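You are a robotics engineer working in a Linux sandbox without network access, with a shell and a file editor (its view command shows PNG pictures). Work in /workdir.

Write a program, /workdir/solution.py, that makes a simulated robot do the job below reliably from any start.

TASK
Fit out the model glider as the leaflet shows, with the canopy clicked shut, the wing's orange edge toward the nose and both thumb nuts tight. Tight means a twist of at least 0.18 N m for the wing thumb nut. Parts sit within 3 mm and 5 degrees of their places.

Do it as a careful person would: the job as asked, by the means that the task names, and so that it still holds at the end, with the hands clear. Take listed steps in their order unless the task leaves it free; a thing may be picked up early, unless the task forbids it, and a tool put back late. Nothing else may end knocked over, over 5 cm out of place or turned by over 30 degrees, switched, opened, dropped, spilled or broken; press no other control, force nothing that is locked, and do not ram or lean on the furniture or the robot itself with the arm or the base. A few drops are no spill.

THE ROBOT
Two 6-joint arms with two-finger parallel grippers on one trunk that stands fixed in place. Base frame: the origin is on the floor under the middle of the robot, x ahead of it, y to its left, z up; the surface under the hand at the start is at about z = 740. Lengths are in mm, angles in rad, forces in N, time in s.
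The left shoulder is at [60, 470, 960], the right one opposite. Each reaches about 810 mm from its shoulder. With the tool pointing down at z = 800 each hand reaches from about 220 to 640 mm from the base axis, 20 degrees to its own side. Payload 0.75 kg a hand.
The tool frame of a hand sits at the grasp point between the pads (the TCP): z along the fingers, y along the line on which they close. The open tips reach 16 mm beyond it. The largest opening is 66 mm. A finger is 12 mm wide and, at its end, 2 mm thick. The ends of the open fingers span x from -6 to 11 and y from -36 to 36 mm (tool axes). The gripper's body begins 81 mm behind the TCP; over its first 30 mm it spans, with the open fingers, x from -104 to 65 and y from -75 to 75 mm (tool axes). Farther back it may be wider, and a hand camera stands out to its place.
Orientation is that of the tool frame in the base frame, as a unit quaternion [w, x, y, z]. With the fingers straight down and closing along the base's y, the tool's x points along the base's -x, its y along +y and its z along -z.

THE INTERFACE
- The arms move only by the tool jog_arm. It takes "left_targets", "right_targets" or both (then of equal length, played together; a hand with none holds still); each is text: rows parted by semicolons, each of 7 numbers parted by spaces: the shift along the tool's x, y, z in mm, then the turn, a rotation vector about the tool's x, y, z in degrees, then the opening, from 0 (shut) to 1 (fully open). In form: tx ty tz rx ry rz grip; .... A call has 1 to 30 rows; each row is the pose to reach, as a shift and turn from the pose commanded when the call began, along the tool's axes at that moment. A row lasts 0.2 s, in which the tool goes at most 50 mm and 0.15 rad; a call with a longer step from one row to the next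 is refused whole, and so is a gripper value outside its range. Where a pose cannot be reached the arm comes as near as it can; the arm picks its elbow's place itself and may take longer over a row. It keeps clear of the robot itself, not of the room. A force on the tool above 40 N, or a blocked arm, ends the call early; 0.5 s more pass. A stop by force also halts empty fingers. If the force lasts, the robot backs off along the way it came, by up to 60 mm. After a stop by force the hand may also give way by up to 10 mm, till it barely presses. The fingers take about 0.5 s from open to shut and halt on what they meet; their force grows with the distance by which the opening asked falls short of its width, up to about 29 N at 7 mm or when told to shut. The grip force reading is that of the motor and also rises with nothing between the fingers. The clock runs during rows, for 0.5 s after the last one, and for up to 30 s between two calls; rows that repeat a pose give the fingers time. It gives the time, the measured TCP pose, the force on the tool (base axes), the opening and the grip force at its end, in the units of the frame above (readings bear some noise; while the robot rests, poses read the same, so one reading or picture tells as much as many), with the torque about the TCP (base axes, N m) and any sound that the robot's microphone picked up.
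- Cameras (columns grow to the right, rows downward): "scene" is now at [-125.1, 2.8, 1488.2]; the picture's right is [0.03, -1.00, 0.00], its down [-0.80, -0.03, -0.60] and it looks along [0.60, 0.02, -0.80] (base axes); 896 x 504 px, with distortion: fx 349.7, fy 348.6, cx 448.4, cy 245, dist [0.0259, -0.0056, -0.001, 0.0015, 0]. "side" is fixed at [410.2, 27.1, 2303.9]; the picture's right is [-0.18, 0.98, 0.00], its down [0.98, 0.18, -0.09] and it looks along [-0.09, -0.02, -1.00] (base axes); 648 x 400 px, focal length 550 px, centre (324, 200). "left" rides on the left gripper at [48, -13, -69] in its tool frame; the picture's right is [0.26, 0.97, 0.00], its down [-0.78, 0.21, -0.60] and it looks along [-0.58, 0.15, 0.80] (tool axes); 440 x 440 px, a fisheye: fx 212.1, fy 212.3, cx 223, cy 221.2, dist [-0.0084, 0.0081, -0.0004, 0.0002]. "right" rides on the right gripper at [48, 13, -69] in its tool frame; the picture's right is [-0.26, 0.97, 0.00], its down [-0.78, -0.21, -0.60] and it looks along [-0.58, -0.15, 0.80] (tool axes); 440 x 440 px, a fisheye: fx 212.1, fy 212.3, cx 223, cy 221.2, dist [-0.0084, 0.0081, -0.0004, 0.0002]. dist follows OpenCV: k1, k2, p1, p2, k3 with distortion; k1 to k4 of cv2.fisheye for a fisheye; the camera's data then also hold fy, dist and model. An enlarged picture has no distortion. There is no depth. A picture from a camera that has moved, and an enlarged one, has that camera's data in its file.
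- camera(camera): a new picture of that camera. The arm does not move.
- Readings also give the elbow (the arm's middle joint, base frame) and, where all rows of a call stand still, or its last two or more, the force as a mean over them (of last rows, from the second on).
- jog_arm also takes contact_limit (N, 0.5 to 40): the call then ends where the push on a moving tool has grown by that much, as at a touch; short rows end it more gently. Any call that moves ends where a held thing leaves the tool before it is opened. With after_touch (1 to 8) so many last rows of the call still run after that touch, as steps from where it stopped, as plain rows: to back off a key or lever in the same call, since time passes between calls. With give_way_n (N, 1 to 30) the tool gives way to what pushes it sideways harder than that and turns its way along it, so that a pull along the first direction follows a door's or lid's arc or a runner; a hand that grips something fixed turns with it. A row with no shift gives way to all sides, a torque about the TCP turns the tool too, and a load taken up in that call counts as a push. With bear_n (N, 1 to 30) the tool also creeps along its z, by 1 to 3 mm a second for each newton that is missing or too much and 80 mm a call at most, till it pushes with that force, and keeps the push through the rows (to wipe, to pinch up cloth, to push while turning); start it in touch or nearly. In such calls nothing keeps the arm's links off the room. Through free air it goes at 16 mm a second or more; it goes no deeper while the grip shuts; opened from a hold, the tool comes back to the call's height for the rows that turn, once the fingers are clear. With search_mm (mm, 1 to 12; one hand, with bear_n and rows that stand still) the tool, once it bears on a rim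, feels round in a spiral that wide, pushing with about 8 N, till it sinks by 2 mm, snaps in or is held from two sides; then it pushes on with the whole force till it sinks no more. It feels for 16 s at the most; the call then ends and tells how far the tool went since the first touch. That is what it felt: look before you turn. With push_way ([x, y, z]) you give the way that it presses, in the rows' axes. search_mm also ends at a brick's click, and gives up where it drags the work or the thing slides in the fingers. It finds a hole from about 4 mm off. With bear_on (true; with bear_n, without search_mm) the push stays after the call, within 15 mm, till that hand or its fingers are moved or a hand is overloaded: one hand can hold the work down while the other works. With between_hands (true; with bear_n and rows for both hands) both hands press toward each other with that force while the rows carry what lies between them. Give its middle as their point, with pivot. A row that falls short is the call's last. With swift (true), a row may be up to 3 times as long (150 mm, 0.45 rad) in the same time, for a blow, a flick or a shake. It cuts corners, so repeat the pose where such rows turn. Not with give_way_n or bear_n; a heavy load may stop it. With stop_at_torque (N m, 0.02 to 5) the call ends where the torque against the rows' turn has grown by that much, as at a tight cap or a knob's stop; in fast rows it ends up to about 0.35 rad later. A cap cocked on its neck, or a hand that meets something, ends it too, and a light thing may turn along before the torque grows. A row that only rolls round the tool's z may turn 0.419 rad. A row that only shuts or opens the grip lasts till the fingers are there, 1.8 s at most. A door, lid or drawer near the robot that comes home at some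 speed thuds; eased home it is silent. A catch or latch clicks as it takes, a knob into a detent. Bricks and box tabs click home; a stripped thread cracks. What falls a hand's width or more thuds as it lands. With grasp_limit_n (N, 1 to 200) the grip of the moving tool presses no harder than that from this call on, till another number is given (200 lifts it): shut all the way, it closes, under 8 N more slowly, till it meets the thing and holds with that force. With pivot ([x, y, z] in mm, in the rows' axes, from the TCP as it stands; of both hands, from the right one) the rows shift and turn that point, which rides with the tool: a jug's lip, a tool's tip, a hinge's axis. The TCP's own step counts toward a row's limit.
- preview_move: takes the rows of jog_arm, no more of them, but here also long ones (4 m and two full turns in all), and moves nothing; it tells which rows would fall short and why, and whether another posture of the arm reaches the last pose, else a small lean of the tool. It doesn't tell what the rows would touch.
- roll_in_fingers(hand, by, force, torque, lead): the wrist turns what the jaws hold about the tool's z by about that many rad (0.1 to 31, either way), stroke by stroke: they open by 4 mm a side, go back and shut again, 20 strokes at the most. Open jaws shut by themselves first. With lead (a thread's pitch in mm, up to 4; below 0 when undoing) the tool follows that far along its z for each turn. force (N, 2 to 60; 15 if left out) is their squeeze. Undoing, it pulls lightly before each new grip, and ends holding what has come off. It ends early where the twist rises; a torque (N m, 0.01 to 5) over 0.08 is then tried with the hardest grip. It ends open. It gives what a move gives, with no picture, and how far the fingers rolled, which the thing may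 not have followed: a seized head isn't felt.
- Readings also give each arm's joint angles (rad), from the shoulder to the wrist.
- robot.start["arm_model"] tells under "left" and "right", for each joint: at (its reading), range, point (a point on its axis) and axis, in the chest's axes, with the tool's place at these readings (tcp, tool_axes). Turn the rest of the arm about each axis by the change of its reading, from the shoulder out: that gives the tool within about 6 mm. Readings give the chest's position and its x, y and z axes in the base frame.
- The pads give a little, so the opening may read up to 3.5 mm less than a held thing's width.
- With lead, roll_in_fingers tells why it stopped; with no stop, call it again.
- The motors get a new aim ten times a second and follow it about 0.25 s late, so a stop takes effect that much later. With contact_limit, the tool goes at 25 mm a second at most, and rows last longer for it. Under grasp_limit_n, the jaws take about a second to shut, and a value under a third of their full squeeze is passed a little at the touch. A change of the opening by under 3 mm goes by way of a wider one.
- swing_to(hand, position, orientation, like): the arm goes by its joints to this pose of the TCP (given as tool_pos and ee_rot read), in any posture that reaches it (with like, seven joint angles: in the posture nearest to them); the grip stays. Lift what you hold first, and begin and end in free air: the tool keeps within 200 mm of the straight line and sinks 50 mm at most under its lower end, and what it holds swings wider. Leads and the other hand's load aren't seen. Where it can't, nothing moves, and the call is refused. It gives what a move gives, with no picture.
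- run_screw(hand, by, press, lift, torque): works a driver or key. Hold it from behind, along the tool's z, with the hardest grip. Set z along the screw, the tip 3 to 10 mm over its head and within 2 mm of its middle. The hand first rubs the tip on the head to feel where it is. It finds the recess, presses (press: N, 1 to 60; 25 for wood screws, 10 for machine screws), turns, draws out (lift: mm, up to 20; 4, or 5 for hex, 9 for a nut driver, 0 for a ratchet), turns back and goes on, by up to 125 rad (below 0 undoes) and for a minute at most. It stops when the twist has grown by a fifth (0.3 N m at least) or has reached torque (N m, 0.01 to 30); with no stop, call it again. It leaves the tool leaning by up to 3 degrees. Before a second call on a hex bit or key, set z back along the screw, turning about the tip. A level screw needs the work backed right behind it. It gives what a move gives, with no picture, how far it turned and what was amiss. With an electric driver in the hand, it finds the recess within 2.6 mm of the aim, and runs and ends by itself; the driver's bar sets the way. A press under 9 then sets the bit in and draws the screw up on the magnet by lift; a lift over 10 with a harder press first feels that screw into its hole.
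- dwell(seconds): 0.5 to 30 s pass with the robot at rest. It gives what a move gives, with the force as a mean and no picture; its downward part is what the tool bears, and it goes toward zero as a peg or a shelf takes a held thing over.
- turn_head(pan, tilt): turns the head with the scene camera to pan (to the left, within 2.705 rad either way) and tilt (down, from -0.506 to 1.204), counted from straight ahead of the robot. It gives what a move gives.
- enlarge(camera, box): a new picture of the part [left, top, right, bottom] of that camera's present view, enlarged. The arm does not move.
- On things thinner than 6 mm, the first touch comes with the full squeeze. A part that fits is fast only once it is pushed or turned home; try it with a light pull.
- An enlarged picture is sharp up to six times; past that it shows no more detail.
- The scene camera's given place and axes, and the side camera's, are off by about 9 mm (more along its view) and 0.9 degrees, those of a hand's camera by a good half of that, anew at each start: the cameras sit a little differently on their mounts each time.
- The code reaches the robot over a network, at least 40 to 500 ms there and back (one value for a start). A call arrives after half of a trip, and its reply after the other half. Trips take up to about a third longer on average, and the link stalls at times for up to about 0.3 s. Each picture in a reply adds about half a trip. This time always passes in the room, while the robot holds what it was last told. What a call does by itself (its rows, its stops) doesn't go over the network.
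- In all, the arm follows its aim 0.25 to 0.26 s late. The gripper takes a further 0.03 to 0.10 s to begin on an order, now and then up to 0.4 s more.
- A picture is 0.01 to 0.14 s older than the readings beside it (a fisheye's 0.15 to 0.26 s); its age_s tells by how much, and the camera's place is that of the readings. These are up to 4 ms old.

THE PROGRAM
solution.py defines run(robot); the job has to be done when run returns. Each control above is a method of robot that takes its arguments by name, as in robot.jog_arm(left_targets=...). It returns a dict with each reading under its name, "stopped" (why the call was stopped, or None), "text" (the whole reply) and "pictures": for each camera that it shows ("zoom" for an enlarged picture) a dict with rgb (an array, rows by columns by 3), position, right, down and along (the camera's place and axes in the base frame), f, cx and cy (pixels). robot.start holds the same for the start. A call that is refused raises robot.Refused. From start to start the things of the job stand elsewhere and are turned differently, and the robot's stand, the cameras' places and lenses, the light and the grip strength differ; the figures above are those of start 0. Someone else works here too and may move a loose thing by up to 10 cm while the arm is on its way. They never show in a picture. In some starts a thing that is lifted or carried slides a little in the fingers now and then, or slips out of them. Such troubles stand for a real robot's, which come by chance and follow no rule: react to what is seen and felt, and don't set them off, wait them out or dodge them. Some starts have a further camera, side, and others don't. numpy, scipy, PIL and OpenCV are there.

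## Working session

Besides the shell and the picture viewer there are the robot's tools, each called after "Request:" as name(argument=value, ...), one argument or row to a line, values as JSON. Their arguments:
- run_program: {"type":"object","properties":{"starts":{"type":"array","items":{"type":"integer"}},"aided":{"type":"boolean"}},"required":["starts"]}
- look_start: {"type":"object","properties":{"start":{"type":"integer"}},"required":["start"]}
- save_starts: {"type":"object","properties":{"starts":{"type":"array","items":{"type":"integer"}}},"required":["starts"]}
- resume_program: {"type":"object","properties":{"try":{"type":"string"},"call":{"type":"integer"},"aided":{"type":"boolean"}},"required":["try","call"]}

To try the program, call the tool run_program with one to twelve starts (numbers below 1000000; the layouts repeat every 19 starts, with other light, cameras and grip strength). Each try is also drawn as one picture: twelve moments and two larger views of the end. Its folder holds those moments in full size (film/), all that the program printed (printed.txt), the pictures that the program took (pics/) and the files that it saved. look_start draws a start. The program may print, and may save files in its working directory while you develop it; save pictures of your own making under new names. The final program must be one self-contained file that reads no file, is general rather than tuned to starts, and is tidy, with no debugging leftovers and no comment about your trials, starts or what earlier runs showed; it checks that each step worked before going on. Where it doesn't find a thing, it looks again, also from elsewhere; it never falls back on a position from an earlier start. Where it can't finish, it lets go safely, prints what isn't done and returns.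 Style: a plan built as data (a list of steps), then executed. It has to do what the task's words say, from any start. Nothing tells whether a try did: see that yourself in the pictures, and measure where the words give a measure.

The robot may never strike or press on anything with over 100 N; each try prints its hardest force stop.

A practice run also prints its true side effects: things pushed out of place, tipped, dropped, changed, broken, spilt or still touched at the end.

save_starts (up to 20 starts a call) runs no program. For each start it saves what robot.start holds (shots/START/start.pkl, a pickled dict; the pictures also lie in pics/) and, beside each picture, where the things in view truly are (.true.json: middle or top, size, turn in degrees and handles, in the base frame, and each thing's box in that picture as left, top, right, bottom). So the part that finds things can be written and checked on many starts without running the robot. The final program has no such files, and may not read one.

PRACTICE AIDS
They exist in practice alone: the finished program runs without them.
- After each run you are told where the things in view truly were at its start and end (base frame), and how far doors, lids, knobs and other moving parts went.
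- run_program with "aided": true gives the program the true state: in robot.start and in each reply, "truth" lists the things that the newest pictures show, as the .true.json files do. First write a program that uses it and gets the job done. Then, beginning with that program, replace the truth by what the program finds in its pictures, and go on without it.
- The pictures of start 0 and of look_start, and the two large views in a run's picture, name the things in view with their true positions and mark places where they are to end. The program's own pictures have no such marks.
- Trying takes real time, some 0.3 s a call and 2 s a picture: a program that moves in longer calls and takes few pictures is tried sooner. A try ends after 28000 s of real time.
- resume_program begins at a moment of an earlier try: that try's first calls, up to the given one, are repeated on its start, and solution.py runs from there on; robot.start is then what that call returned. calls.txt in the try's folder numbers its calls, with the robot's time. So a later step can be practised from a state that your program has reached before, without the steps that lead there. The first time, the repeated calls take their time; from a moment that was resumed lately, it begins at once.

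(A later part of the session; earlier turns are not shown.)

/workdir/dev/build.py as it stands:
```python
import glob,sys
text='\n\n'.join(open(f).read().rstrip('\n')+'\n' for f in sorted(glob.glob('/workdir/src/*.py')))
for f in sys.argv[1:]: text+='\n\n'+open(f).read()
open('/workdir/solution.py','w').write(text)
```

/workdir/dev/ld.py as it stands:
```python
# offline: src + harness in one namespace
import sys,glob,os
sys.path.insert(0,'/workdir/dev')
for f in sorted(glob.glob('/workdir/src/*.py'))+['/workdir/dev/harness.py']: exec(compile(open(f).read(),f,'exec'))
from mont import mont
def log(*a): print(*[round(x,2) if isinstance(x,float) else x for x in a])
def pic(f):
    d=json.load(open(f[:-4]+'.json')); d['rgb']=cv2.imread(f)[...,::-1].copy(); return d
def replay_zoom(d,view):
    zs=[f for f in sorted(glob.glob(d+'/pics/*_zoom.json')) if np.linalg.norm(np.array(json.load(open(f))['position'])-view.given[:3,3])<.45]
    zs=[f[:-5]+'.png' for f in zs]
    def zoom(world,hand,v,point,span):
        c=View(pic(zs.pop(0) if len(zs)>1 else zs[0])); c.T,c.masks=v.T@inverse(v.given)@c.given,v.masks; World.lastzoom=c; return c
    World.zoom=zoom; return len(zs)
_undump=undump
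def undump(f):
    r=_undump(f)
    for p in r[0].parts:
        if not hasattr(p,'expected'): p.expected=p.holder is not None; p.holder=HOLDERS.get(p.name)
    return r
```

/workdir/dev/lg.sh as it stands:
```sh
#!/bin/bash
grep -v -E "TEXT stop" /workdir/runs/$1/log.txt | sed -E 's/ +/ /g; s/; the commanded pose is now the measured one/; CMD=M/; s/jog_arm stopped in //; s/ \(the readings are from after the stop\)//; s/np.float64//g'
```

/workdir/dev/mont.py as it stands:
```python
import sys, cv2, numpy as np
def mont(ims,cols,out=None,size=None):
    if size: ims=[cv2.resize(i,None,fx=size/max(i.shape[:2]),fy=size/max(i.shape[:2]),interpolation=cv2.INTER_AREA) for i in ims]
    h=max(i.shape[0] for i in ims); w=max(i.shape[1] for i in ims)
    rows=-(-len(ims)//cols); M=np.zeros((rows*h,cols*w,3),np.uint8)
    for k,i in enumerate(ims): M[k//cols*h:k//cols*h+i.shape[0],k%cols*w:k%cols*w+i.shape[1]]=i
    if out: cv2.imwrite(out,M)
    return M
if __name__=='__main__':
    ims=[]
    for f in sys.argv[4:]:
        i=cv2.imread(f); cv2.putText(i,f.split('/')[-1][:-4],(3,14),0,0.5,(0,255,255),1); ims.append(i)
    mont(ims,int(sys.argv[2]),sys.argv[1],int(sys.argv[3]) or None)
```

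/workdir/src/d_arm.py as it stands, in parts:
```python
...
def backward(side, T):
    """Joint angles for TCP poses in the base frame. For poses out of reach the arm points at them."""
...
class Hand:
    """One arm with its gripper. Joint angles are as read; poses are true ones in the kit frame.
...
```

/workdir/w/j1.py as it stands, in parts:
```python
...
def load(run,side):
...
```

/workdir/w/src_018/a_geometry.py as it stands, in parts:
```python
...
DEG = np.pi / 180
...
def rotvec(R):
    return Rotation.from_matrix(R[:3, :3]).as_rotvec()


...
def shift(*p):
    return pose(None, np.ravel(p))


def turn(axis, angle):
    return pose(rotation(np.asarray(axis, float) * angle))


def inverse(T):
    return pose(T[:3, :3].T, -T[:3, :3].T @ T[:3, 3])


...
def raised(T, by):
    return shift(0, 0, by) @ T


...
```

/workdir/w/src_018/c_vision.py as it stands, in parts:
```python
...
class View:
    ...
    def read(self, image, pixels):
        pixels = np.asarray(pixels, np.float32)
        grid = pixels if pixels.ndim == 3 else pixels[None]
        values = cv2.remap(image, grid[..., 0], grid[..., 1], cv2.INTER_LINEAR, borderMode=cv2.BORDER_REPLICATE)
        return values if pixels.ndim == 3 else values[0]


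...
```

```bash
cd /workdir; dev/lg.sh 019_start85 | awk -F'[][ ]' '$2>=100 && $2<=290' | grep -vE "creep|see l|see r|grip" | cut -c1-140
```

```text
[104 162] measure_seating battery sup 0.55 out 0.4 beside 0.4 turned 1.0
[104 162] ===== put the logger in its pocket
[104 162] plan_route logger 0.56 left z [-.04 .12 -.99] w 26 stage None
[107 169] confirm logger True [-124.5 334.8 11.8] up[-.00 .00 1.00] 0.71
[115 181] pick_up logger True gap 25.0 [-1.4 0.3 -6.1]
[118 188] look [0.2 1.1 26.5] rot [1.2 0.2 -0.3] F [2.7 -1.8 2.5]
[122 193] look [-0.5 0.5 4.2] rot [1.5 1.1 0] F [-13.5 10.8 -0.5]
[123 197] line_up [-0.5 0.7 9.6] rot [1.4 0.9 -0.3] F [6.2 -4.5 -1.8]
[125 200] push l 4.0 [10.1 55 95.4] [6.2 -5.8 4]
[125 200] try_mouth [1 -1.6 7.8] rot [0.7 0.4 -0.1] F [6.2 -5.8 4]
[127 200] look [1.9 -3.7 8.3] rot [-0.1 0.4 0] F [6.2 -5.8 4]
[128 210] STOPPED row 3 (left hand): it sank and bears again, or is held from two sides; CMD=M
[128 210] TEXT the left tool went since the first touch: [-1.3, 5.0, -7.4]
[128 210] feel_for_mouth [0.4 1.9 1] rot [-1.4 -1.4 0.3] F [1.9 -2.7 7.2]
[130 210] look [0.3 0.4 1.2] rot [-1.6 -1.2 0.3] F [1.9 -2.7 7.2]
[131 213] push l 1.16 [9.4 59 88.6] [2.3 -1.1 1.8]
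[132 214] push l 1.49 [9.5 59 88.6] [0.7 -0.2 1.9]
[133 216] push l 1.49 [9.4 58.9 88.4] [2.1 -1.4 3.7]
[134 217] push l 1.38 [10 58.5 88.5] [5 -4 5.5]
[135 218] push l 2.0 [9.8 58.6 88.4] [5.2 -3.9 6.9]
[137 218] look [0.7 0.2 0.9] rot [-0.8 -1.5 0.5] F [5.2 -3.9 6.9]
[138 221] push_home [-0.6 1 1.9] rot [-0.8 -1.5 0.4] F [-13.6 9.6 -0.4]
[143 226] measure_seating logger sup 0.56 out 1.2 beside 0.2 turned 0.9
[143 226] ===== click the canopy shut
[143 226] plan_route canopy 0.04 left z [.05 .01 -1.00] w 40 stage None
[146 234] confirm canopy True [10.8 463.1 9.9] up[-.06 .12 .99] 0.83
[155 248] pick_up canopy True gap 39.3 [2.2 0.7 -4.7]
[159 257] look [2 1.3 32.7] rot [-1.1 0.8 -0.4] F [2.6 -1 3.6]
[163 261] look [1.6 -1.2 10.3] rot [-0.7 0.6 0.2] F [4.8 -3.2 2.3]
[167 269] line_up [0.6 -0.8 9.6] rot [-0.9 0.5 0.1] F [14.6 -10.4 -1.2]
[169 274] push l 4.0 [10 90.5 90.1] [-2.2 1.3 6.2]
[169 274] try_mouth [-1.5 -0.4 3.6] rot [-0.5 1.3 0] F [-2.2 1.3 6.2]
[171 274] look [0 -0.9 3.9] rot [3.4 0.8 0.4] F [-2.2 1.3 6.2]
[172 276] push l 3.87 [10.7 90 89.7] [-1.4 0.2 10.1]
[173 278] push l 3.31 [11.4 89.3 89.7] [0.5 -1 13.9]
[174 279] push l 3.25 [11.3 89.3 89.4] [1.3 -1 16.5]
[175 281] push l 2.99 [12 88.5 89.4] [1 -0.7 18.1]
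[176 283] push l 9.0 [11.5 88.6 89.1] [-2.6 1.4 25.2]
[178 283] look [0.6 -2.3 2.8] rot [4 -0.1 0.1] F [-2.6 1.4 25.2]
[179 286] push l 9.0 [14.2 86.6 88.7] [-6.9 4.4 29.2]
[181 286] look [0.8 -2.8 3] rot [4.1 -0.4 0.1] F [-6.9 4.4 29.2]
[182 290] push_home [-1.2 -1.3 3.1] rot [4.3 -0.1 -0.1] F [-11.9 9.3 -2.1]
[187 295] measure_seating canopy sup 0.55 out 0.5 beside 0.2 turned 0.4
[192 304] push l 4.0 [15.4 92.3 114.6] [-11.4 7.8 13.5]
[193 306] push l 4.0 [15.4 92.2 114.5] [-5.6 3.5 18.3]
[194 308] push l 4.0 [16.8 91.4 114.6] [-5.7 3.5 20.8]
[194 308] press_on left [16.8 91.4 114.6] z [.05 -.14 -.99] [-5.7 3.5 20.8]
[199 313] measure_seating canopy sup 0.58 out 2.6 beside 0.1 turned 2.0
[205 324] push l 4.0 [17.8 91.6 114.5] [-1 1.1 14.3]
[206 325] push l 4.0 [17.7 91.7 114.7] [1.4 -0.2 18.1]
[207 327] push l 4.0 [18 91.4 114.7] [-1.1 0.5 21.1]
[207 327] press_on left [18 91.4 114.7] z [.04 -.14 -.99] [-1.1 0.5 21.1]
[212 332] measure_seating canopy sup 0.58 out 2.0 beside 0.1 turned 2.1
[215 335] measure_seating canopy sup 0.49 out 4.9 beside 0.1 turned 0.8
[215 335] TROUBLE Trouble("the canopy isn't in its place")
[221 342] plan_route canopy 0.07 left z [-.01 -.14 -.99] w 40 stage None 5s
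[223 350] recognise canopy [15.9 91.7 95.9] 0.58 [15.8 87.8 93.4] up[.01 .07 1.00] 7s
[223 350] confirm canopy True [15.8 87.8 93.5] up[.01 .07 1.00] 0.82 8s
[232 371] pick_up canopy True gap 39.3 [-0.4 0.3 -5.6] 8s
[245 388] set_down left
[245 388] put_aside canopy [-70 260 16] up[.00 .00 1.00] 14s
[248 390] measure_seating ballast sup 0.52 out -0.4 beside 0.4 turned 0.5
[251 392] measure_seating battery sup 0.54 out -0.1 beside 0.1 turned 0.1
[254 395] measure_seating logger sup 0.56 out 0.1 beside 0.2 turned 0.8
[254 395] plan_route canopy 0.06 left z [.00 -.13 -.99] w 40 stage None
[256 398] confirm canopy True [-70.6 255.9 14.5] up[.03 .00 1.00] 0.89
[261 406] pick_up canopy True gap 39.3 [-2.4 1.1 -6]
[264 410] look [0 -1 28.3] rot [-0.1 0.6 0] F [-0.6 1.2 2.7]
[268 414] look [1.6 0.1 12.1] rot [0.1 1.1 0.1] F [0 -0.1 1.6]
[272 420] line_up [2.1 -0.7 9.4] rot [-0.8 1.6 0.1] F [5.6 -4.2 2.5]
[274 424] push l 4.0 [18.2 91.5 96] [-1.5 0.2 7.9]
[274 424] try_mouth [1.7 -0.7 6.9] rot [-0.9 2 -0.1] F [-1.5 0.2 7.9]
[276 424] look [2.8 -1.3 6.7] rot [0.7 2.1 0.1] F [-1.5 0.2 7.9]
[277 432] STOPPED row 3 (left hand): it sank and bears again, or is held from two sides; CMD=M
[277 432] TEXT the left tool went since the first touch: [-4.0, 3.1, -8.2]
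[277 432] TEXT heard: snap
[277 432] feel_for_mouth [-2.4 2.7 -1.2] rot [-0.3 1.1 0.2] F [1.1 -0.8 7.7]
[279 432] look [-0.3 1.6 -1] rot [0 0.5 0.1] F [1.1 -0.8 7.7]
[280 435] push l 9.0 [14.3 94.7 87.8] [-2.1 1.2 8.1]
[282 435] look [-0.2 1.5 -1.1] rot [-0.1 0.1 0.1] F [-2.1 1.2 8.1]
[283 438] push_home [-1.8 2.8 -0.9] rot [0 0.2 0] F [-14.2 8.5 -2.8]
[288 443] measure_seating canopy sup 0.51 out -1.3 beside 0.9 turned 1.2
[288 443] ===== push the nose onto its peg
[288 443] plan_route nose 0.24 left z [-.00 -.00 -1.00] w 32 stage None
```

```bash
cd /workdir; cat > dev/prev.py <<'E'
def run(robot):
    h=Hand(robot,'left',[])
    for r in (240,215,190,170,150):
        for lean in (0,-15):
          for yaw in (0,90,170):
            T=shift(60+r*np.cos(.2),470-r*np.sin(.2),768)@turn(Z,-.2)@turn(Y,lean*DEG)@turn(Z,yaw*DEG)@turn(Y,np.pi)
            rows=[np.r_[D[:3,3],rotvec(D)/DEG,1] for D in (inverse(h.aim)@raised(T,150),inverse(h.aim)@T)]
            rep=robot.preview_move(left_targets='; '.join(' '.join('%.2f'%v for v in row) for row in rows))
            print(r,lean,yaw,backward('left',T).round(2),rep['text'].replace('\n',' ')[:130])
E
python3 dev/build.py dev/prev.py; cat src/i_finding.py | sed -n 150,305p
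```

```text
def guess_poses(world, part, view, place, stances, count):
    """Unlike poses in which the part's outline best matches a place in a view, with one of some directions up."""
    kind, pixel, guesses, chosen = part.kind, view.project(place), [], []
    gradients = Gradients(view, kind.grain * view.scale(place)[0])
    around = floors(world, lathe([(0, 1), (0, 14)], place, sides=6), place[2] + 15, part)
    for floor in np.unique(around.round())[-2:]:
        for up in stances:
            for yaw in kind.yaws(up, (15 if kind.radius < 40 else 7.5) * DEG):
                height = apply(kind.resting(up, yaw, 0, 0, floor), kind.centre)[2]
                part.T = kind.resting(up, yaw, *view.at_height(pixel, height)[0, :2], floor)
                score, offset = gradients.slide(Edges(view, part, [world.table, world.board, *view.masks, part], 60))
                guesses.append((score, kind.resting(up, yaw, *view.at_height(pixel + offset, height)[0, :2], floor)))
    for _, guess in sorted(guesses, key=lambda g: -g[0]):
        if len(chosen) < count and all(kind.differ(guess, T) for T in chosen):
            chosen.append(guess)
    return chosen


def recognise(world, part, view, place):
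    """Tries a part in all the ways it can lie or lean at a place in a view. Returns how likely the best is."""
    results = []
    for stances in ([up for up, _ in part.kind.rests], part.kind.leans):
        for part.T in guess_poses(world, part, view, place, stances, 4):
            results.append((refine(world, part, view, 3 * part.kind.grain), part.T))
        likely, part.T = max(results, key=lambda r: r[0])
        if not 0.12 < likely < 0.68:
            break
    return sort_out(world, part, view) if likely > SURE - 0.15 else likely


def try_holder(world, part, view):
    """Fits a part where its holder keeps it. Returns how likely it is there."""
    part.T = part.holder
    return world.fit_part(part, view, LEVEL, (np.clip(6 * view.scale(part.middle())[0], 10, 20), 6, 3)) * has_paint(world, part, view)


def check_holders(world, view):
    """Looks for missing parts in those of the kit's holders that a view shows."""
    for part in world.parts:
        if part.T is None and part.holder is not None and view.faces(apply(part.holder, part.kind.centre), 30)[0]:
            part.expected = False
            if try_holder(world, part, view) < SURE:
                part.T = None


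def closeup(world, hand, view, place, span):
    """An enlarged picture of all that lies within a span round a place; the view itself if that is too wide for one."""
    return view if view.scale(place)[0] * span > 120 else world.zoom(hand, view, place, span)


def search_view(world, hand, view, wanted, keen=False):
    """Looks for lost parts in the hand's present view; if keen, at faint hints too."""
    check_holders(world, view)
    wanted = [part for part in wanted if part.T is None and not part.expected]
    standouts, closeups, tried = Standouts(world, view) if wanted else None, [], set()

    def view_of(place, kind):
        for close in closeups:
            if close.faces(lathe([(10, kind.radius + 8)], place, sides=8)).all():
                return close
        close = closeup(world, hand, view, place, kind.radius + 30)
        closeups.extend([close] * (close is not view))
        return close

    for part in sorted(wanted, key=lambda p: (p.kind.paint in METALS, -p.kind.radius)):
        for place in standouts.places(part.kind, 3, 10 if keen else 17 if part.kind.paint in METALS else 22):
            if (part.name, *place) not in tried:
                tried.add((part.name, *place))
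                if recognise(world, part, view_of(place, part.kind), place) > SURE:
                    standouts.explain(part)
                    break
                part.T = None


def find_kit(world):
    """Finds the board, then each camera's place on its hand and each hand's place over the board."""
    robot = world.robot
    picture = robot.start["pictures"]["scene"]
    glances = [(0, 0.95), (0.25, 1.1), (-0.25, 0.8), (0, 1.2)]
    while not world.find_board(picture):
        if not glances:
            raise Trouble("the kit's board isn't in sight")
        pan, tilt = glances.pop(0)
        robot.turn_head(pan=pan, tilt=tilt)
        picture = robot.camera(camera="scene")["pictures"]["scene"]
    for hand, side in zip(world.hands.values(), (1, -1)):
        shots = []
        for spot in ((0, side * 130, 0), (-40, side * 330, 0)):
            aim_camera(world, np.array(spot, float), 190, hand)
            shots.append((world.snap(hand), hand.joints))
        if not world.find_fingers(hand, [view for view, _ in shots]):
            raise Trouble(f"the {hand.side} hand's camera doesn't show its fingers")
        for view, joints in shots:
            hand.calibration.moved(np.abs(joints - hand.joints))
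            hand.joints = joints
            check_holders(world, world.look(hand, view))
    left, right = (hand.calibration.base() for hand in world.hands.values())
    world.base = nudge(left, twist_between(left, right) / 2)
    world.glider_home = world.fuselage.T


def find_glider(world):
    """Looks at the glider from above, and searches its surroundings if it has been moved."""
    view = world.look(aim_camera(world, apply(world.fuselage.T, (0, 0, 50))))
    if (world.seen or 0) < 0.36:
        if not world.relocate(view, 105, 35):
            raise Trouble("can't find the glider")
        world.disturb(3, 2)


def look_round(world, wanted, keen):
    """Looks over the table till the wanted parts are found, at each spot from elsewhere than the last times."""
    unvisited, here = list(range(len(SPOTS))), None
    while unvisited:
        lost = [part for part in wanted if part.T is None]
        if not lost:
            return
        here = lost[0].last_seen if here is None else here
        unvisited.sort(key=lambda k: min(np.linalg.norm(SPOTS[k] - p.last_seen) for p in lost) + 0.5 * np.linalg.norm(SPOTS[k] - here))
        number = unvisited.pop(0)
        here = SPOTS[number]
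        hand = aim_camera(world, here, unlike=world.viewpoints[number][-2:])
        view = world.look(hand)
        world.viewpoints[number].append(view.T[:3, 3])
        search_view(world, hand, view, [part for part in world.parts if part.T is None], keen)


def survey(world):
    """A first look at where everything lies. Parts that it misses are searched for when they are due."""
    look_round(world, world.parts, keen=False)


def find_parts(world, wanted):
    """Makes sure that the wanted parts' places are known, going round a second time from elsewhere."""
    for keen in (False, True):
        look_round(world, wanted, keen)
    if any(part.T is None for part in wanted):
        raise Trouble("can't find the " + " or the ".join(part.name for part in wanted if part.T is None))


def confirm(world, hand, part):
    """Measures a loose part from close by, and looks around for it if it isn't there any more."""
    view, middle = world.look(hand), part.middle()
    close = closeup(world, hand, view, middle, part.kind.radius + 18)
    results = [] if part.in_holder() else [(sort_out(world, part, close), part.T)]
    if part.holder is not None and np.linalg.norm(apply(part.holder, part.kind.centre) - middle) < 60:
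        results.append((try_holder(world, part, close) + 0.04, part.T))
    if max(likely for likely, _ in results) < 0.62:
        results.append((recognise(world, part, close, middle) - 0.04, part.T))
    likely, part.T = max(results, key=lambda r: r[0])
    if likely < SURE:
        part.lose(middle)
        search_view(world, hand, view, [part])
    return likely >= SURE
```

Request:
run_program(
  starts=[0],
)

```text
start 0: the program ran to its end; ended at 5 s after 30 calls; force stops 0; side effects: none; picture: runs/020_start0/film.png
truly, at the start (base frame, mm): glider fuselage middle [405.0, -37.0, 801.0], turned -90.0 degrees; nose ballast middle [270.0, 368.0, 764.0], turned -4.0 degrees; model battery middle [305.0, 275.0, 764.0], turned -90.0 degrees; flight logger middle [257.0, 415.0, 752.0], turned -2.0 degrees; glider wing middle [295.0, -45.0, 766.0], turned 0.0 degrees; wingtip sensor middle [537.0, -527.0, 748.0], turned -58.0 degrees; wingtip sensor middle [338.0, -345.0, 770.0], turned 101.0 degrees; tailplane middle [435.0, -315.0, 766.0], turned -90.0 degrees; tail fin middle [470.0, -418.0, 789.0], turned -90.0 degrees; glider nose middle [485.0, 303.0, 786.0], turned 89.0 degrees; canopy middle [372.0, 337.0, 768.0], turned 92.0 degrees; wing thumb nut middle [328.0, -530.0, 747.0], turned -116.0 degrees; wing thumb nut middle [561.0, -388.0, 747.0], turned 29.0 degrees; glider kit board middle [395.0, -45.0, 771.0], turned -90.0 degrees; glider leaflet middle [726.0, -30.0, 873.0], turned -92.0 degrees
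truly, at the end (base frame, mm): glider fuselage middle [405.0, -37.0, 801.0], turned -90.0 degrees; nose ballast middle [270.0, 368.0, 764.0], turned -4.0 degrees; model battery middle [305.0, 275.0, 764.0], turned -90.0 degrees; flight logger middle [257.0, 415.0, 752.0], turned -2.0 degrees; glider wing middle [295.0, -45.0, 766.0], turned 0.0 degrees; wingtip sensor middle [537.0, -527.0, 748.0], turned -58.0 degrees; wingtip sensor middle [338.0, -345.0, 770.0], turned 101.0 degrees; tailplane middle [435.0, -315.0, 766.0], turned -90.0 degrees; tail fin middle [470.0, -418.0, 789.0], turned -90.0 degrees; glider nose middle [485.0, 303.0, 786.0], turned 89.0 degrees; canopy middle [372.0, 337.0, 768.0], turned 92.0 degrees; wing thumb nut middle [328.0, -530.0, 747.0], turned -116.0 degrees; wing thumb nut middle [561.0, -388.0, 747.0], turned 29.0 degrees; glider kit board middle [395.0, -45.0, 771.0], turned -90.0 degrees; glider leaflet middle [726.0, -30.0, 873.0], turned -92.0 degrees
 -15 90 [ 0.2   0.07  2.88 -3.14  0.07 -1.57] left hand would fall short: row 2 (row 2: the arm would meet the robot's body; short by 83.0 mm and 0.0 rad; no clear posture reac
190 -15 170 [ 0.2   0.07  2.88 -3.14  0.07 -0.17] left hand would fall short: row 2 (row 2: the arm would meet the robot's body; short by 103.0 mm and 0.0 rad; no clear posture rea
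170 0 0 [0.2  0.08 2.77 0.   0.3  0.  ] left hand would fall short: row 2 (row 2: the arm would meet the robot's body; short by 42.0 mm and 0.0 rad; no clear posture reac
170 0 90 [ 0.2   0.08  2.77 -0.    0.3   1.57] left hand would fall short: row 2 (row 2: the arm would meet the robot's body; short by 71.0 mm and 0.0 rad; no clear posture reac
170 0 170 [ 0.2   0.08  2.77 -0.    0.3   2.97] left hand would fall short: row 2 (row 2: the arm would meet the robot's body; short by 69.0 mm and 0.0 rad; no clear posture reac
170 -15 0 [ 0.2   0.04  2.94 -3.14  0.11  3.14] left hand would fall short: row 2 (row 2: the arm would meet the robot's body; short by 83.0 mm and 0.0 rad; no clear posture reac
170 -15 90 [ 0.2   0.04  2.94 -3.14  0.11 -1.57] left hand would fall short: row 2 (row 2: the arm would meet the robot's body; short by 106.0 mm and 0.0 rad; no clear posture rea
170 -15 170 [ 0.2   0.04  2.94 -3.14  0.11 -0.17] left hand would fall short: row 2 (row 2: the arm would meet the robot's body; short by 121.0 mm and 0.0 rad; no clear posture rea
150 0 0 [ 0.2   0.04  2.84  0.    0.26 -0.  ] left hand would fall short: row 2 (row 2: the arm would meet the robot's body; short by 69.0 mm and 0.0 rad; no clear posture reac
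150 0 90 [ 0.2   0.04  2.84 -0.    0.26  1.57] left hand would fall short: row 2 (row 2: the arm would meet the robot's body; short by 121.0 mm and 0.0 rad; no clear posture rea
150 0 170 [ 0.2   0.04  2.84 -0.    0.26  2.97] left hand would fall short: row 2 (row 2: the arm would meet the robot's body; short by 88.0 mm and 0.0 rad; no clear posture reac
150 -15 0 [ 0.2   0.02  3.01  3.14  0.15 -3.14] left hand would fall short: row 2 (row 2: the arm would meet the robot's body; short by 101.0 mm and 0.0 rad; no clear posture rea
150 -15 90 [ 0.2   0.02  3.01 -3.14  0.15 -1.57] left hand would fall short: row 2 (row 2: the arm would meet the robot's body; short by 133.0 mm and 0.0 rad; no clear posture rea
150 -15 170 [ 0.2   0.02  3.01  3.14  0.15 -0.17] left hand would fall short: row 1, 2 (row 1: the arm would meet the robot's body; short by 7.0 mm and 0.052 rad; no clear posture
```

```bash
cd /workdir; head -16 runs/020_start0/printed.txt | cut -c1-170; sed -n 1,60p src/i_finding.py
```

```text
240 0 0 [ 0.2   0.2   2.52  0.    0.42 -0.  ] every row is in reach
240 0 90 [ 0.2   0.2   2.52 -0.    0.42  1.57] every row is in reach
240 0 170 [ 0.2   0.2   2.52 -0.    0.42  2.97] every row is in reach
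240 -15 0 [ 0.2   0.14  2.71 -0.    0.03  0.  ] every row is in reach
240 -15 90 [ 0.2   0.14  2.71 -0.    0.03  1.57] every row is in reach
240 -15 170 [ 0.2   0.14  2.71 -0.    0.03  2.97] left hand would fall short: row 2 (row 2: the arm would meet the robot's body; short by 46.0 mm and 0.0 rad; no clear po
215 0 0 [ 0.2   0.16  2.61 -0.    0.37  0.  ] every row is in reach
215 0 90 [ 0.2   0.16  2.61 -0.    0.37  1.57] every row is in reach
215 0 170 [ 0.2   0.16  2.61 -0.    0.37  2.97] left hand would fall short: row 2 (row 2: the arm would meet the robot's body; short by 10.0 mm and 0.0 rad; no clear post
215 -15 0 [ 0.2   0.11  2.79 -3.14  0.02  3.14] every row is in reach
215 -15 90 [ 0.2   0.11  2.79 -3.14  0.02 -1.57] left hand would fall short: row 2 (row 2: the arm would meet the robot's body; short by 15.0 mm and 0.0 rad; no clear pos
215 -15 170 [ 0.2   0.11  2.79 -3.14  0.02 -0.17] left hand would fall short: row 2 (row 2: the arm would meet the robot's body; short by 75.0 mm and 0.0 rad; no clear po
190 0 0 [ 0.2   0.11  2.7  -0.    0.33 -0.  ] every row is in reach
190 0 90 [ 0.2   0.11  2.7  -0.    0.33  1.57] every row is in reach
190 0 170 [ 0.2   0.11  2.7  -0.    0.33  2.97] left hand would fall short: row 2 (row 2: the arm would meet the robot's body; short by 47.0 mm and 0.0 rad; no clear post
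190 -15 0 [ 0.2   0.07  2.88 -3.14  0.07  3.14] left hand would fall short: row 2 (row 2: the arm would meet the robot's body; short by 59.0 mm and 0.0 rad; no clear post
# ---------------------------------------------------------------- finding the parts

SPOTS = np.array([(x, y, 0.0) for x in (-80, 90) for y in (-410, -260, -90, 90, 260, 410)])
LEVEL = spread((5, 5, 0.4), (0.3, 0.3, 8))
LOOSE = spread(4, 10)
SURE = 0.4
METALS = "gold", "steel"
FREE_TABLE = np.array([(-215, -528), (300, 620)])


def aim_camera(world, point, distance=160.0, hand=None, unlike=()):
    """Brings a hand's camera over a point, from elsewhere than the given places. Returns the hand."""
    poses = shift(point) @ ATTITUDES @ shift(-35, 0, -distance)
    relief, options = world.relief(), []
    for candidate in [hand] if hand else [h for h in world.hands.values() if not h.holding]:
        eyes = (poses @ candidate.calibration.mount)[:, :3, 3]
        cost = working_cost(candidate, poses, FULL_GAP, relief) + 0.3 * np.abs(candidate.calibration.joints(poses) - candidate.joints).max(1)
        for place in unlike:
            cost += 3 * np.clip(1 - np.linalg.norm(eyes - place, axis=1) / (0.7 * distance + 40), 0, None)
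        options.append((cost.min() + np.linalg.norm(point - apply(world.base, SHOULDER[candidate.side])) / 150, candidate, poses[cost.argmin()]))
    cost, hand, target = min(options, key=lambda o: o[0])
    if not np.isfinite(cost):
        raise Trouble("no hand can get a view of that place")
    make_way_for(world, hand)
    travel(world, hand, target, opening=FULL_GAP, rest=1)
    return hand


class Standouts:
    """A map of how a view differs from the level surfaces that should be in it."""
    CELL = 3.0

    def __init__(self, world, view):
        foot = view.at_height(view.centre, 0.0)[0] * 0.4 + view.T[:3, 3] * 0.6
        grid = np.mgrid[-330:331:self.CELL, -330:331:self.CELL].transpose(1, 2, 0) + foot[:2]
        points = np.c_[grid.reshape(-1, 2), np.full(grid.size // 2, 6.0)]
        self.eye, self.size = view.T[:3, 3], grid.shape[:2]
        self.rays = unit(points - self.eye)
        signal = view.read(view.signal, view.project(points).reshape(grid.shape))
        expected = [Body(part.shape, part.holder) for part in world.parts if part.expected]
        hits = cast(self.eye, self.rays, world.scenery(view) + expected)
        self.points = self.eye + self.rays * hits.depth[:, None]
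        beside_fingers = cv2.dilate(np.float32(self.points[:, 2] > 110).reshape(self.size), np.ones((7, 7))).ravel() > 0
        level = view.faces(points, 6) & (hits.normal[:, 2] > 0.5) & ~beside_fingers & (apply(inverse(world.base), self.points)[:, 0] > 176)
        self.bare, self.floor = np.zeros(self.size, np.float32), np.zeros_like(signal)
        for material, trust in (("table", 1), ("wood", 1), ("mat", 1), ("grey", 0.7), ("white", 0.4)):
            surface = cv2.erode(np.float32(level & (hits.colour == COLOURS[material]).all(1)).reshape(self.size), np.ones((3, 3)))
            weight = surface
            for _ in range(4):
                mean = cv2.GaussianBlur(signal * weight[..., None], (0, 0), 12) / (cv2.GaussianBlur(weight, (0, 0), 12)[..., None] + 1e-6)
                weight = surface / (1 + ((signal - mean) ** 2).sum(2) / 15 ** 2) ** 2
            self.bare += trust * surface
            self.floor += mean * surface[..., None]
        self.change = signal - self.floor
        places = self.points[:, :2]
        self.free = level & ((places > FREE_TABLE[0]) & (places < FREE_TABLE[1])).all(1) & (surroundings(*(places - (8, 0)).T) < 0)

    def explain(self, part):
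        covered = cast(self.eye, self.rays, [part]).body.reshape(self.size) == 0
        self.bare *= 1 - cv2.dilate(np.float32(covered), np.ones((7, 7)))
```

```bash
cd /workdir; python3 - <<'E'
import json,glob
for k in (0,1,4,7,15,16,2,6,17):
    f=glob.glob(f'shots/{k}/**/*scene*.true.json',recursive=True)[0]
    d=json.load(open(f)); d=d if isinstance(d,list) else d.get('things',d)
    for t in d:
        if any(w in t['name'] for w in ('ballast','battery','logger')): print(k,{a:b for a,b in t.items() if a!='box'})
E
ls runs/019_start77/ck/*ballast*.jpg runs/019_start76/ck/*ballast*.jpg
```

```text
0 {'name': 'nose ballast', 'centre': [270.0, 368.0, 764.0], 'size': [24.0, 26.0, 24.0], 'yaw': -4.0, 'tilt': 0, 'foot_top_z': [752.0, 776.0]}
0 {'name': 'model battery', 'centre': [305.0, 275.0, 764.0], 'size': [40.0, 26.0, 24.0], 'yaw': -90.0, 'tilt': 0, 'foot_top_z': [752.0, 776.0]}
0 {'name': 'flight logger', 'centre': [257.0, 415.0, 752.0], 'size': [28.0, 26.0, 24.0], 'yaw': -2.0, 'tilt': 0, 'foot_top_z': [740.0, 764.0]}
1 {'name': 'nose ballast', 'centre': [658.0, 332.0, 753.0], 'size': [24.0, 26.0, 24.0], 'yaw': -57.0, 'tilt': 90, 'foot_top_z': [740.0, 766.0]}
1 {'name': 'model battery', 'centre': [363.0, 319.0, 764.0], 'size': [40.0, 26.0, 24.0], 'yaw': -3.0, 'tilt': 0, 'foot_top_z': [752.0, 776.0]}
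1 {'name': 'flight logger', 'centre': [491.0, 239.0, 764.0], 'size': [28.0, 26.0, 24.0], 'yaw': 102.0, 'tilt': 0, 'foot_top_z': [752.0, 776.0]}
4 {'name': 'nose ballast', 'centre': [293.0, 411.0, 753.0], 'size': [24.0, 26.0, 24.0], 'yaw': -166.0, 'tilt': 90, 'foot_top_z': [740.0, 766.0]}
4 {'name': 'model battery', 'centre': [305.0, 275.0, 764.0], 'size': [40.0, 26.0, 24.0], 'yaw': -90.0, 'tilt': 0, 'foot_top_z': [752.0, 776.0]}
4 {'name': 'flight logger', 'centre': [305.0, 200.0, 764.0], 'size': [28.0, 26.0, 24.0], 'yaw': -90.0, 'tilt': 0, 'foot_top_z': [752.0, 776.0]}
7 {'name': 'nose ballast', 'centre': [420.0, 330.0, 764.0], 'size': [24.0, 26.0, 24.0], 'yaw': -144.0, 'tilt': 0, 'foot_top_z': [752.0, 776.0]}
7 {'name': 'model battery', 'centre': [286.0, 365.0, 753.0], 'size': [40.0, 26.0, 24.0], 'yaw': -19.0, 'tilt': 90, 'foot_top_z': [740.0, 766.0]}
7 {'name': 'flight logger', 'centre': [478.0, 306.0, 764.0], 'size': [28.0, 26.0, 24.0], 'yaw': 83.0, 'tilt': 0, 'foot_top_z': [752.0, 776.0]}
15 {'name': 'nose ballast', 'centre': [276.0, 436.0, 752.0], 'size': [24.0, 26.0, 24.0], 'yaw': 14.0, 'tilt': 0, 'foot_top_z': [740.0, 764.0]}
15 {'name': 'model battery', 'centre': [284.0, 298.0, 764.0], 'size': [40.0, 26.0, 24.0], 'yaw': -161.0, 'tilt': 0, 'foot_top_z': [752.0, 776.0]}
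15 {'name': 'flight logger', 'centre': [270.0, 403.0, 754.0], 'size': [28.0, 26.0, 24.0], 'yaw': 157.0, 'tilt': 90, 'foot_top_z': [740.0, 768.0]}
16 {'name': 'nose ballast', 'centre': [374.0, 515.0, 752.0], 'size': [24.0, 26.0, 24.0], 'yaw': 141.0, 'tilt': 0, 'foot_top_z': [740.0, 764.0]}
16 {'name': 'model battery', 'centre': [484.0, 520.0, 753.0], 'size': [40.0, 26.0, 24.0], 'yaw': -170.0, 'tilt': 90, 'foot_top_z': [740.0, 766.0]}
16 {'name': 'flight logger', 'centre': [293.0, 488.0, 752.0], 'size': [28.0, 26.0, 24.0], 'yaw': 11.0, 'tilt': 0, 'foot_top_z': [740.0, 764.0]}
2 {'name': 'nose ballast', 'centre': [407.0, 318.0, 764.0], 'size': [24.0, 26.0, 24.0], 'yaw': 119.0, 'tilt': 0, 'foot_top_z': [752.0, 776.0]}
2 {'name': 'model battery', 'centre': [522.0, 307.0, 753.0], 'size': [40.0, 26.0, 24.0], 'yaw': 79.0, 'tilt': 90, 'foot_top_z': [740.0, 766.0]}
2 {'name': 'flight logger', 'centre': [265.0, 370.0, 752.0], 'size': [28.0, 26.0, 24.0], 'yaw': -21.0, 'tilt': 0, 'foot_top_z': [740.0, 764.0]}
6 {'name': 'nose ballast', 'centre': [425.0, 374.0, 764.0], 'size': [24.0, 26.0, 24.0], 'yaw': -47.0, 'tilt': 0, 'foot_top_z': [752.0, 776.0]}
6 {'name': 'model battery', 'centre': [239.0, 304.0, 758.0], 'size': [40.0, 26.0, 24.0], 'yaw': 27.0, 'tilt': 17, 'foot_top_z': [740.0, 777.0]}
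6 {'name': 'flight logger', 'centre': [296.0, 417.0, 753.0], 'size': [28.0, 26.0, 24.0], 'yaw': 171.0, 'tilt': 90, 'foot_top_z': [740.0, 766.0]}
17 {'name': 'nose ballast', 'centre': [335.0, 362.0, 764.0], 'size': [24.0, 26.0, 24.0], 'yaw': -166.0, 'tilt': 0, 'foot_top_z': [752.0, 776.0]}
17 {'name': 'model battery', 'centre': [389.0, 326.0, 764.0], 'size': [40.0, 26.0, 24.0], 'yaw': -83.0, 'tilt': 0, 'foot_top_z': [752.0, 776.0]}
17 {'name': 'flight logger', 'centre': [417.0, 414.0, 753.0], 'size': [28.0, 26.0, 24.0], 'yaw': 138.0, 'tilt': 90, 'foot_top_z': [740.0, 766.0]}
runs/019_start76/ck/0016_rec_ballast.jpg
runs/019_start76/ck/0029_con_ballast.jpg
runs/019_start76/ck/0061_seat_ballast.jpg
runs/019_start77/ck/0019_rec_ballast.jpg
runs/019_start77/ck/0030_con_ballast.jpg
runs/019_start77/ck/0070_seat_ballast.jpg
```

```bash
cd /workdir; cat > w/v4.py <<'E'
exec(open('/workdir/dev/ld.py').read())
ims=[]
for f in ['019_start76/ck/con0029','019_start77/ck/con0030','019_start80/ck/'+os.path.basename(sorted(glob.glob('runs/019_start80/ck/con*.pkl'))[0])[:-4],'019_start76/ck/seat0061','019_start77/ck/seat0070','019_start82/ck/'+os.path.basename(sorted(glob.glob('runs/019_start82/ck/con*.pkl'))[0])[:-4]]:
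    w,p,v=undump('runs/'+f+'.pkl'); ims.append(cv2.resize(v.rgb[...,::-1],(420,420)))
cv2.imwrite('w/m.png',np.vstack([np.hstack(ims[:3]),np.hstack(ims[3:])]))
E
python3 w/v4.py
```

```text
(no output)
```

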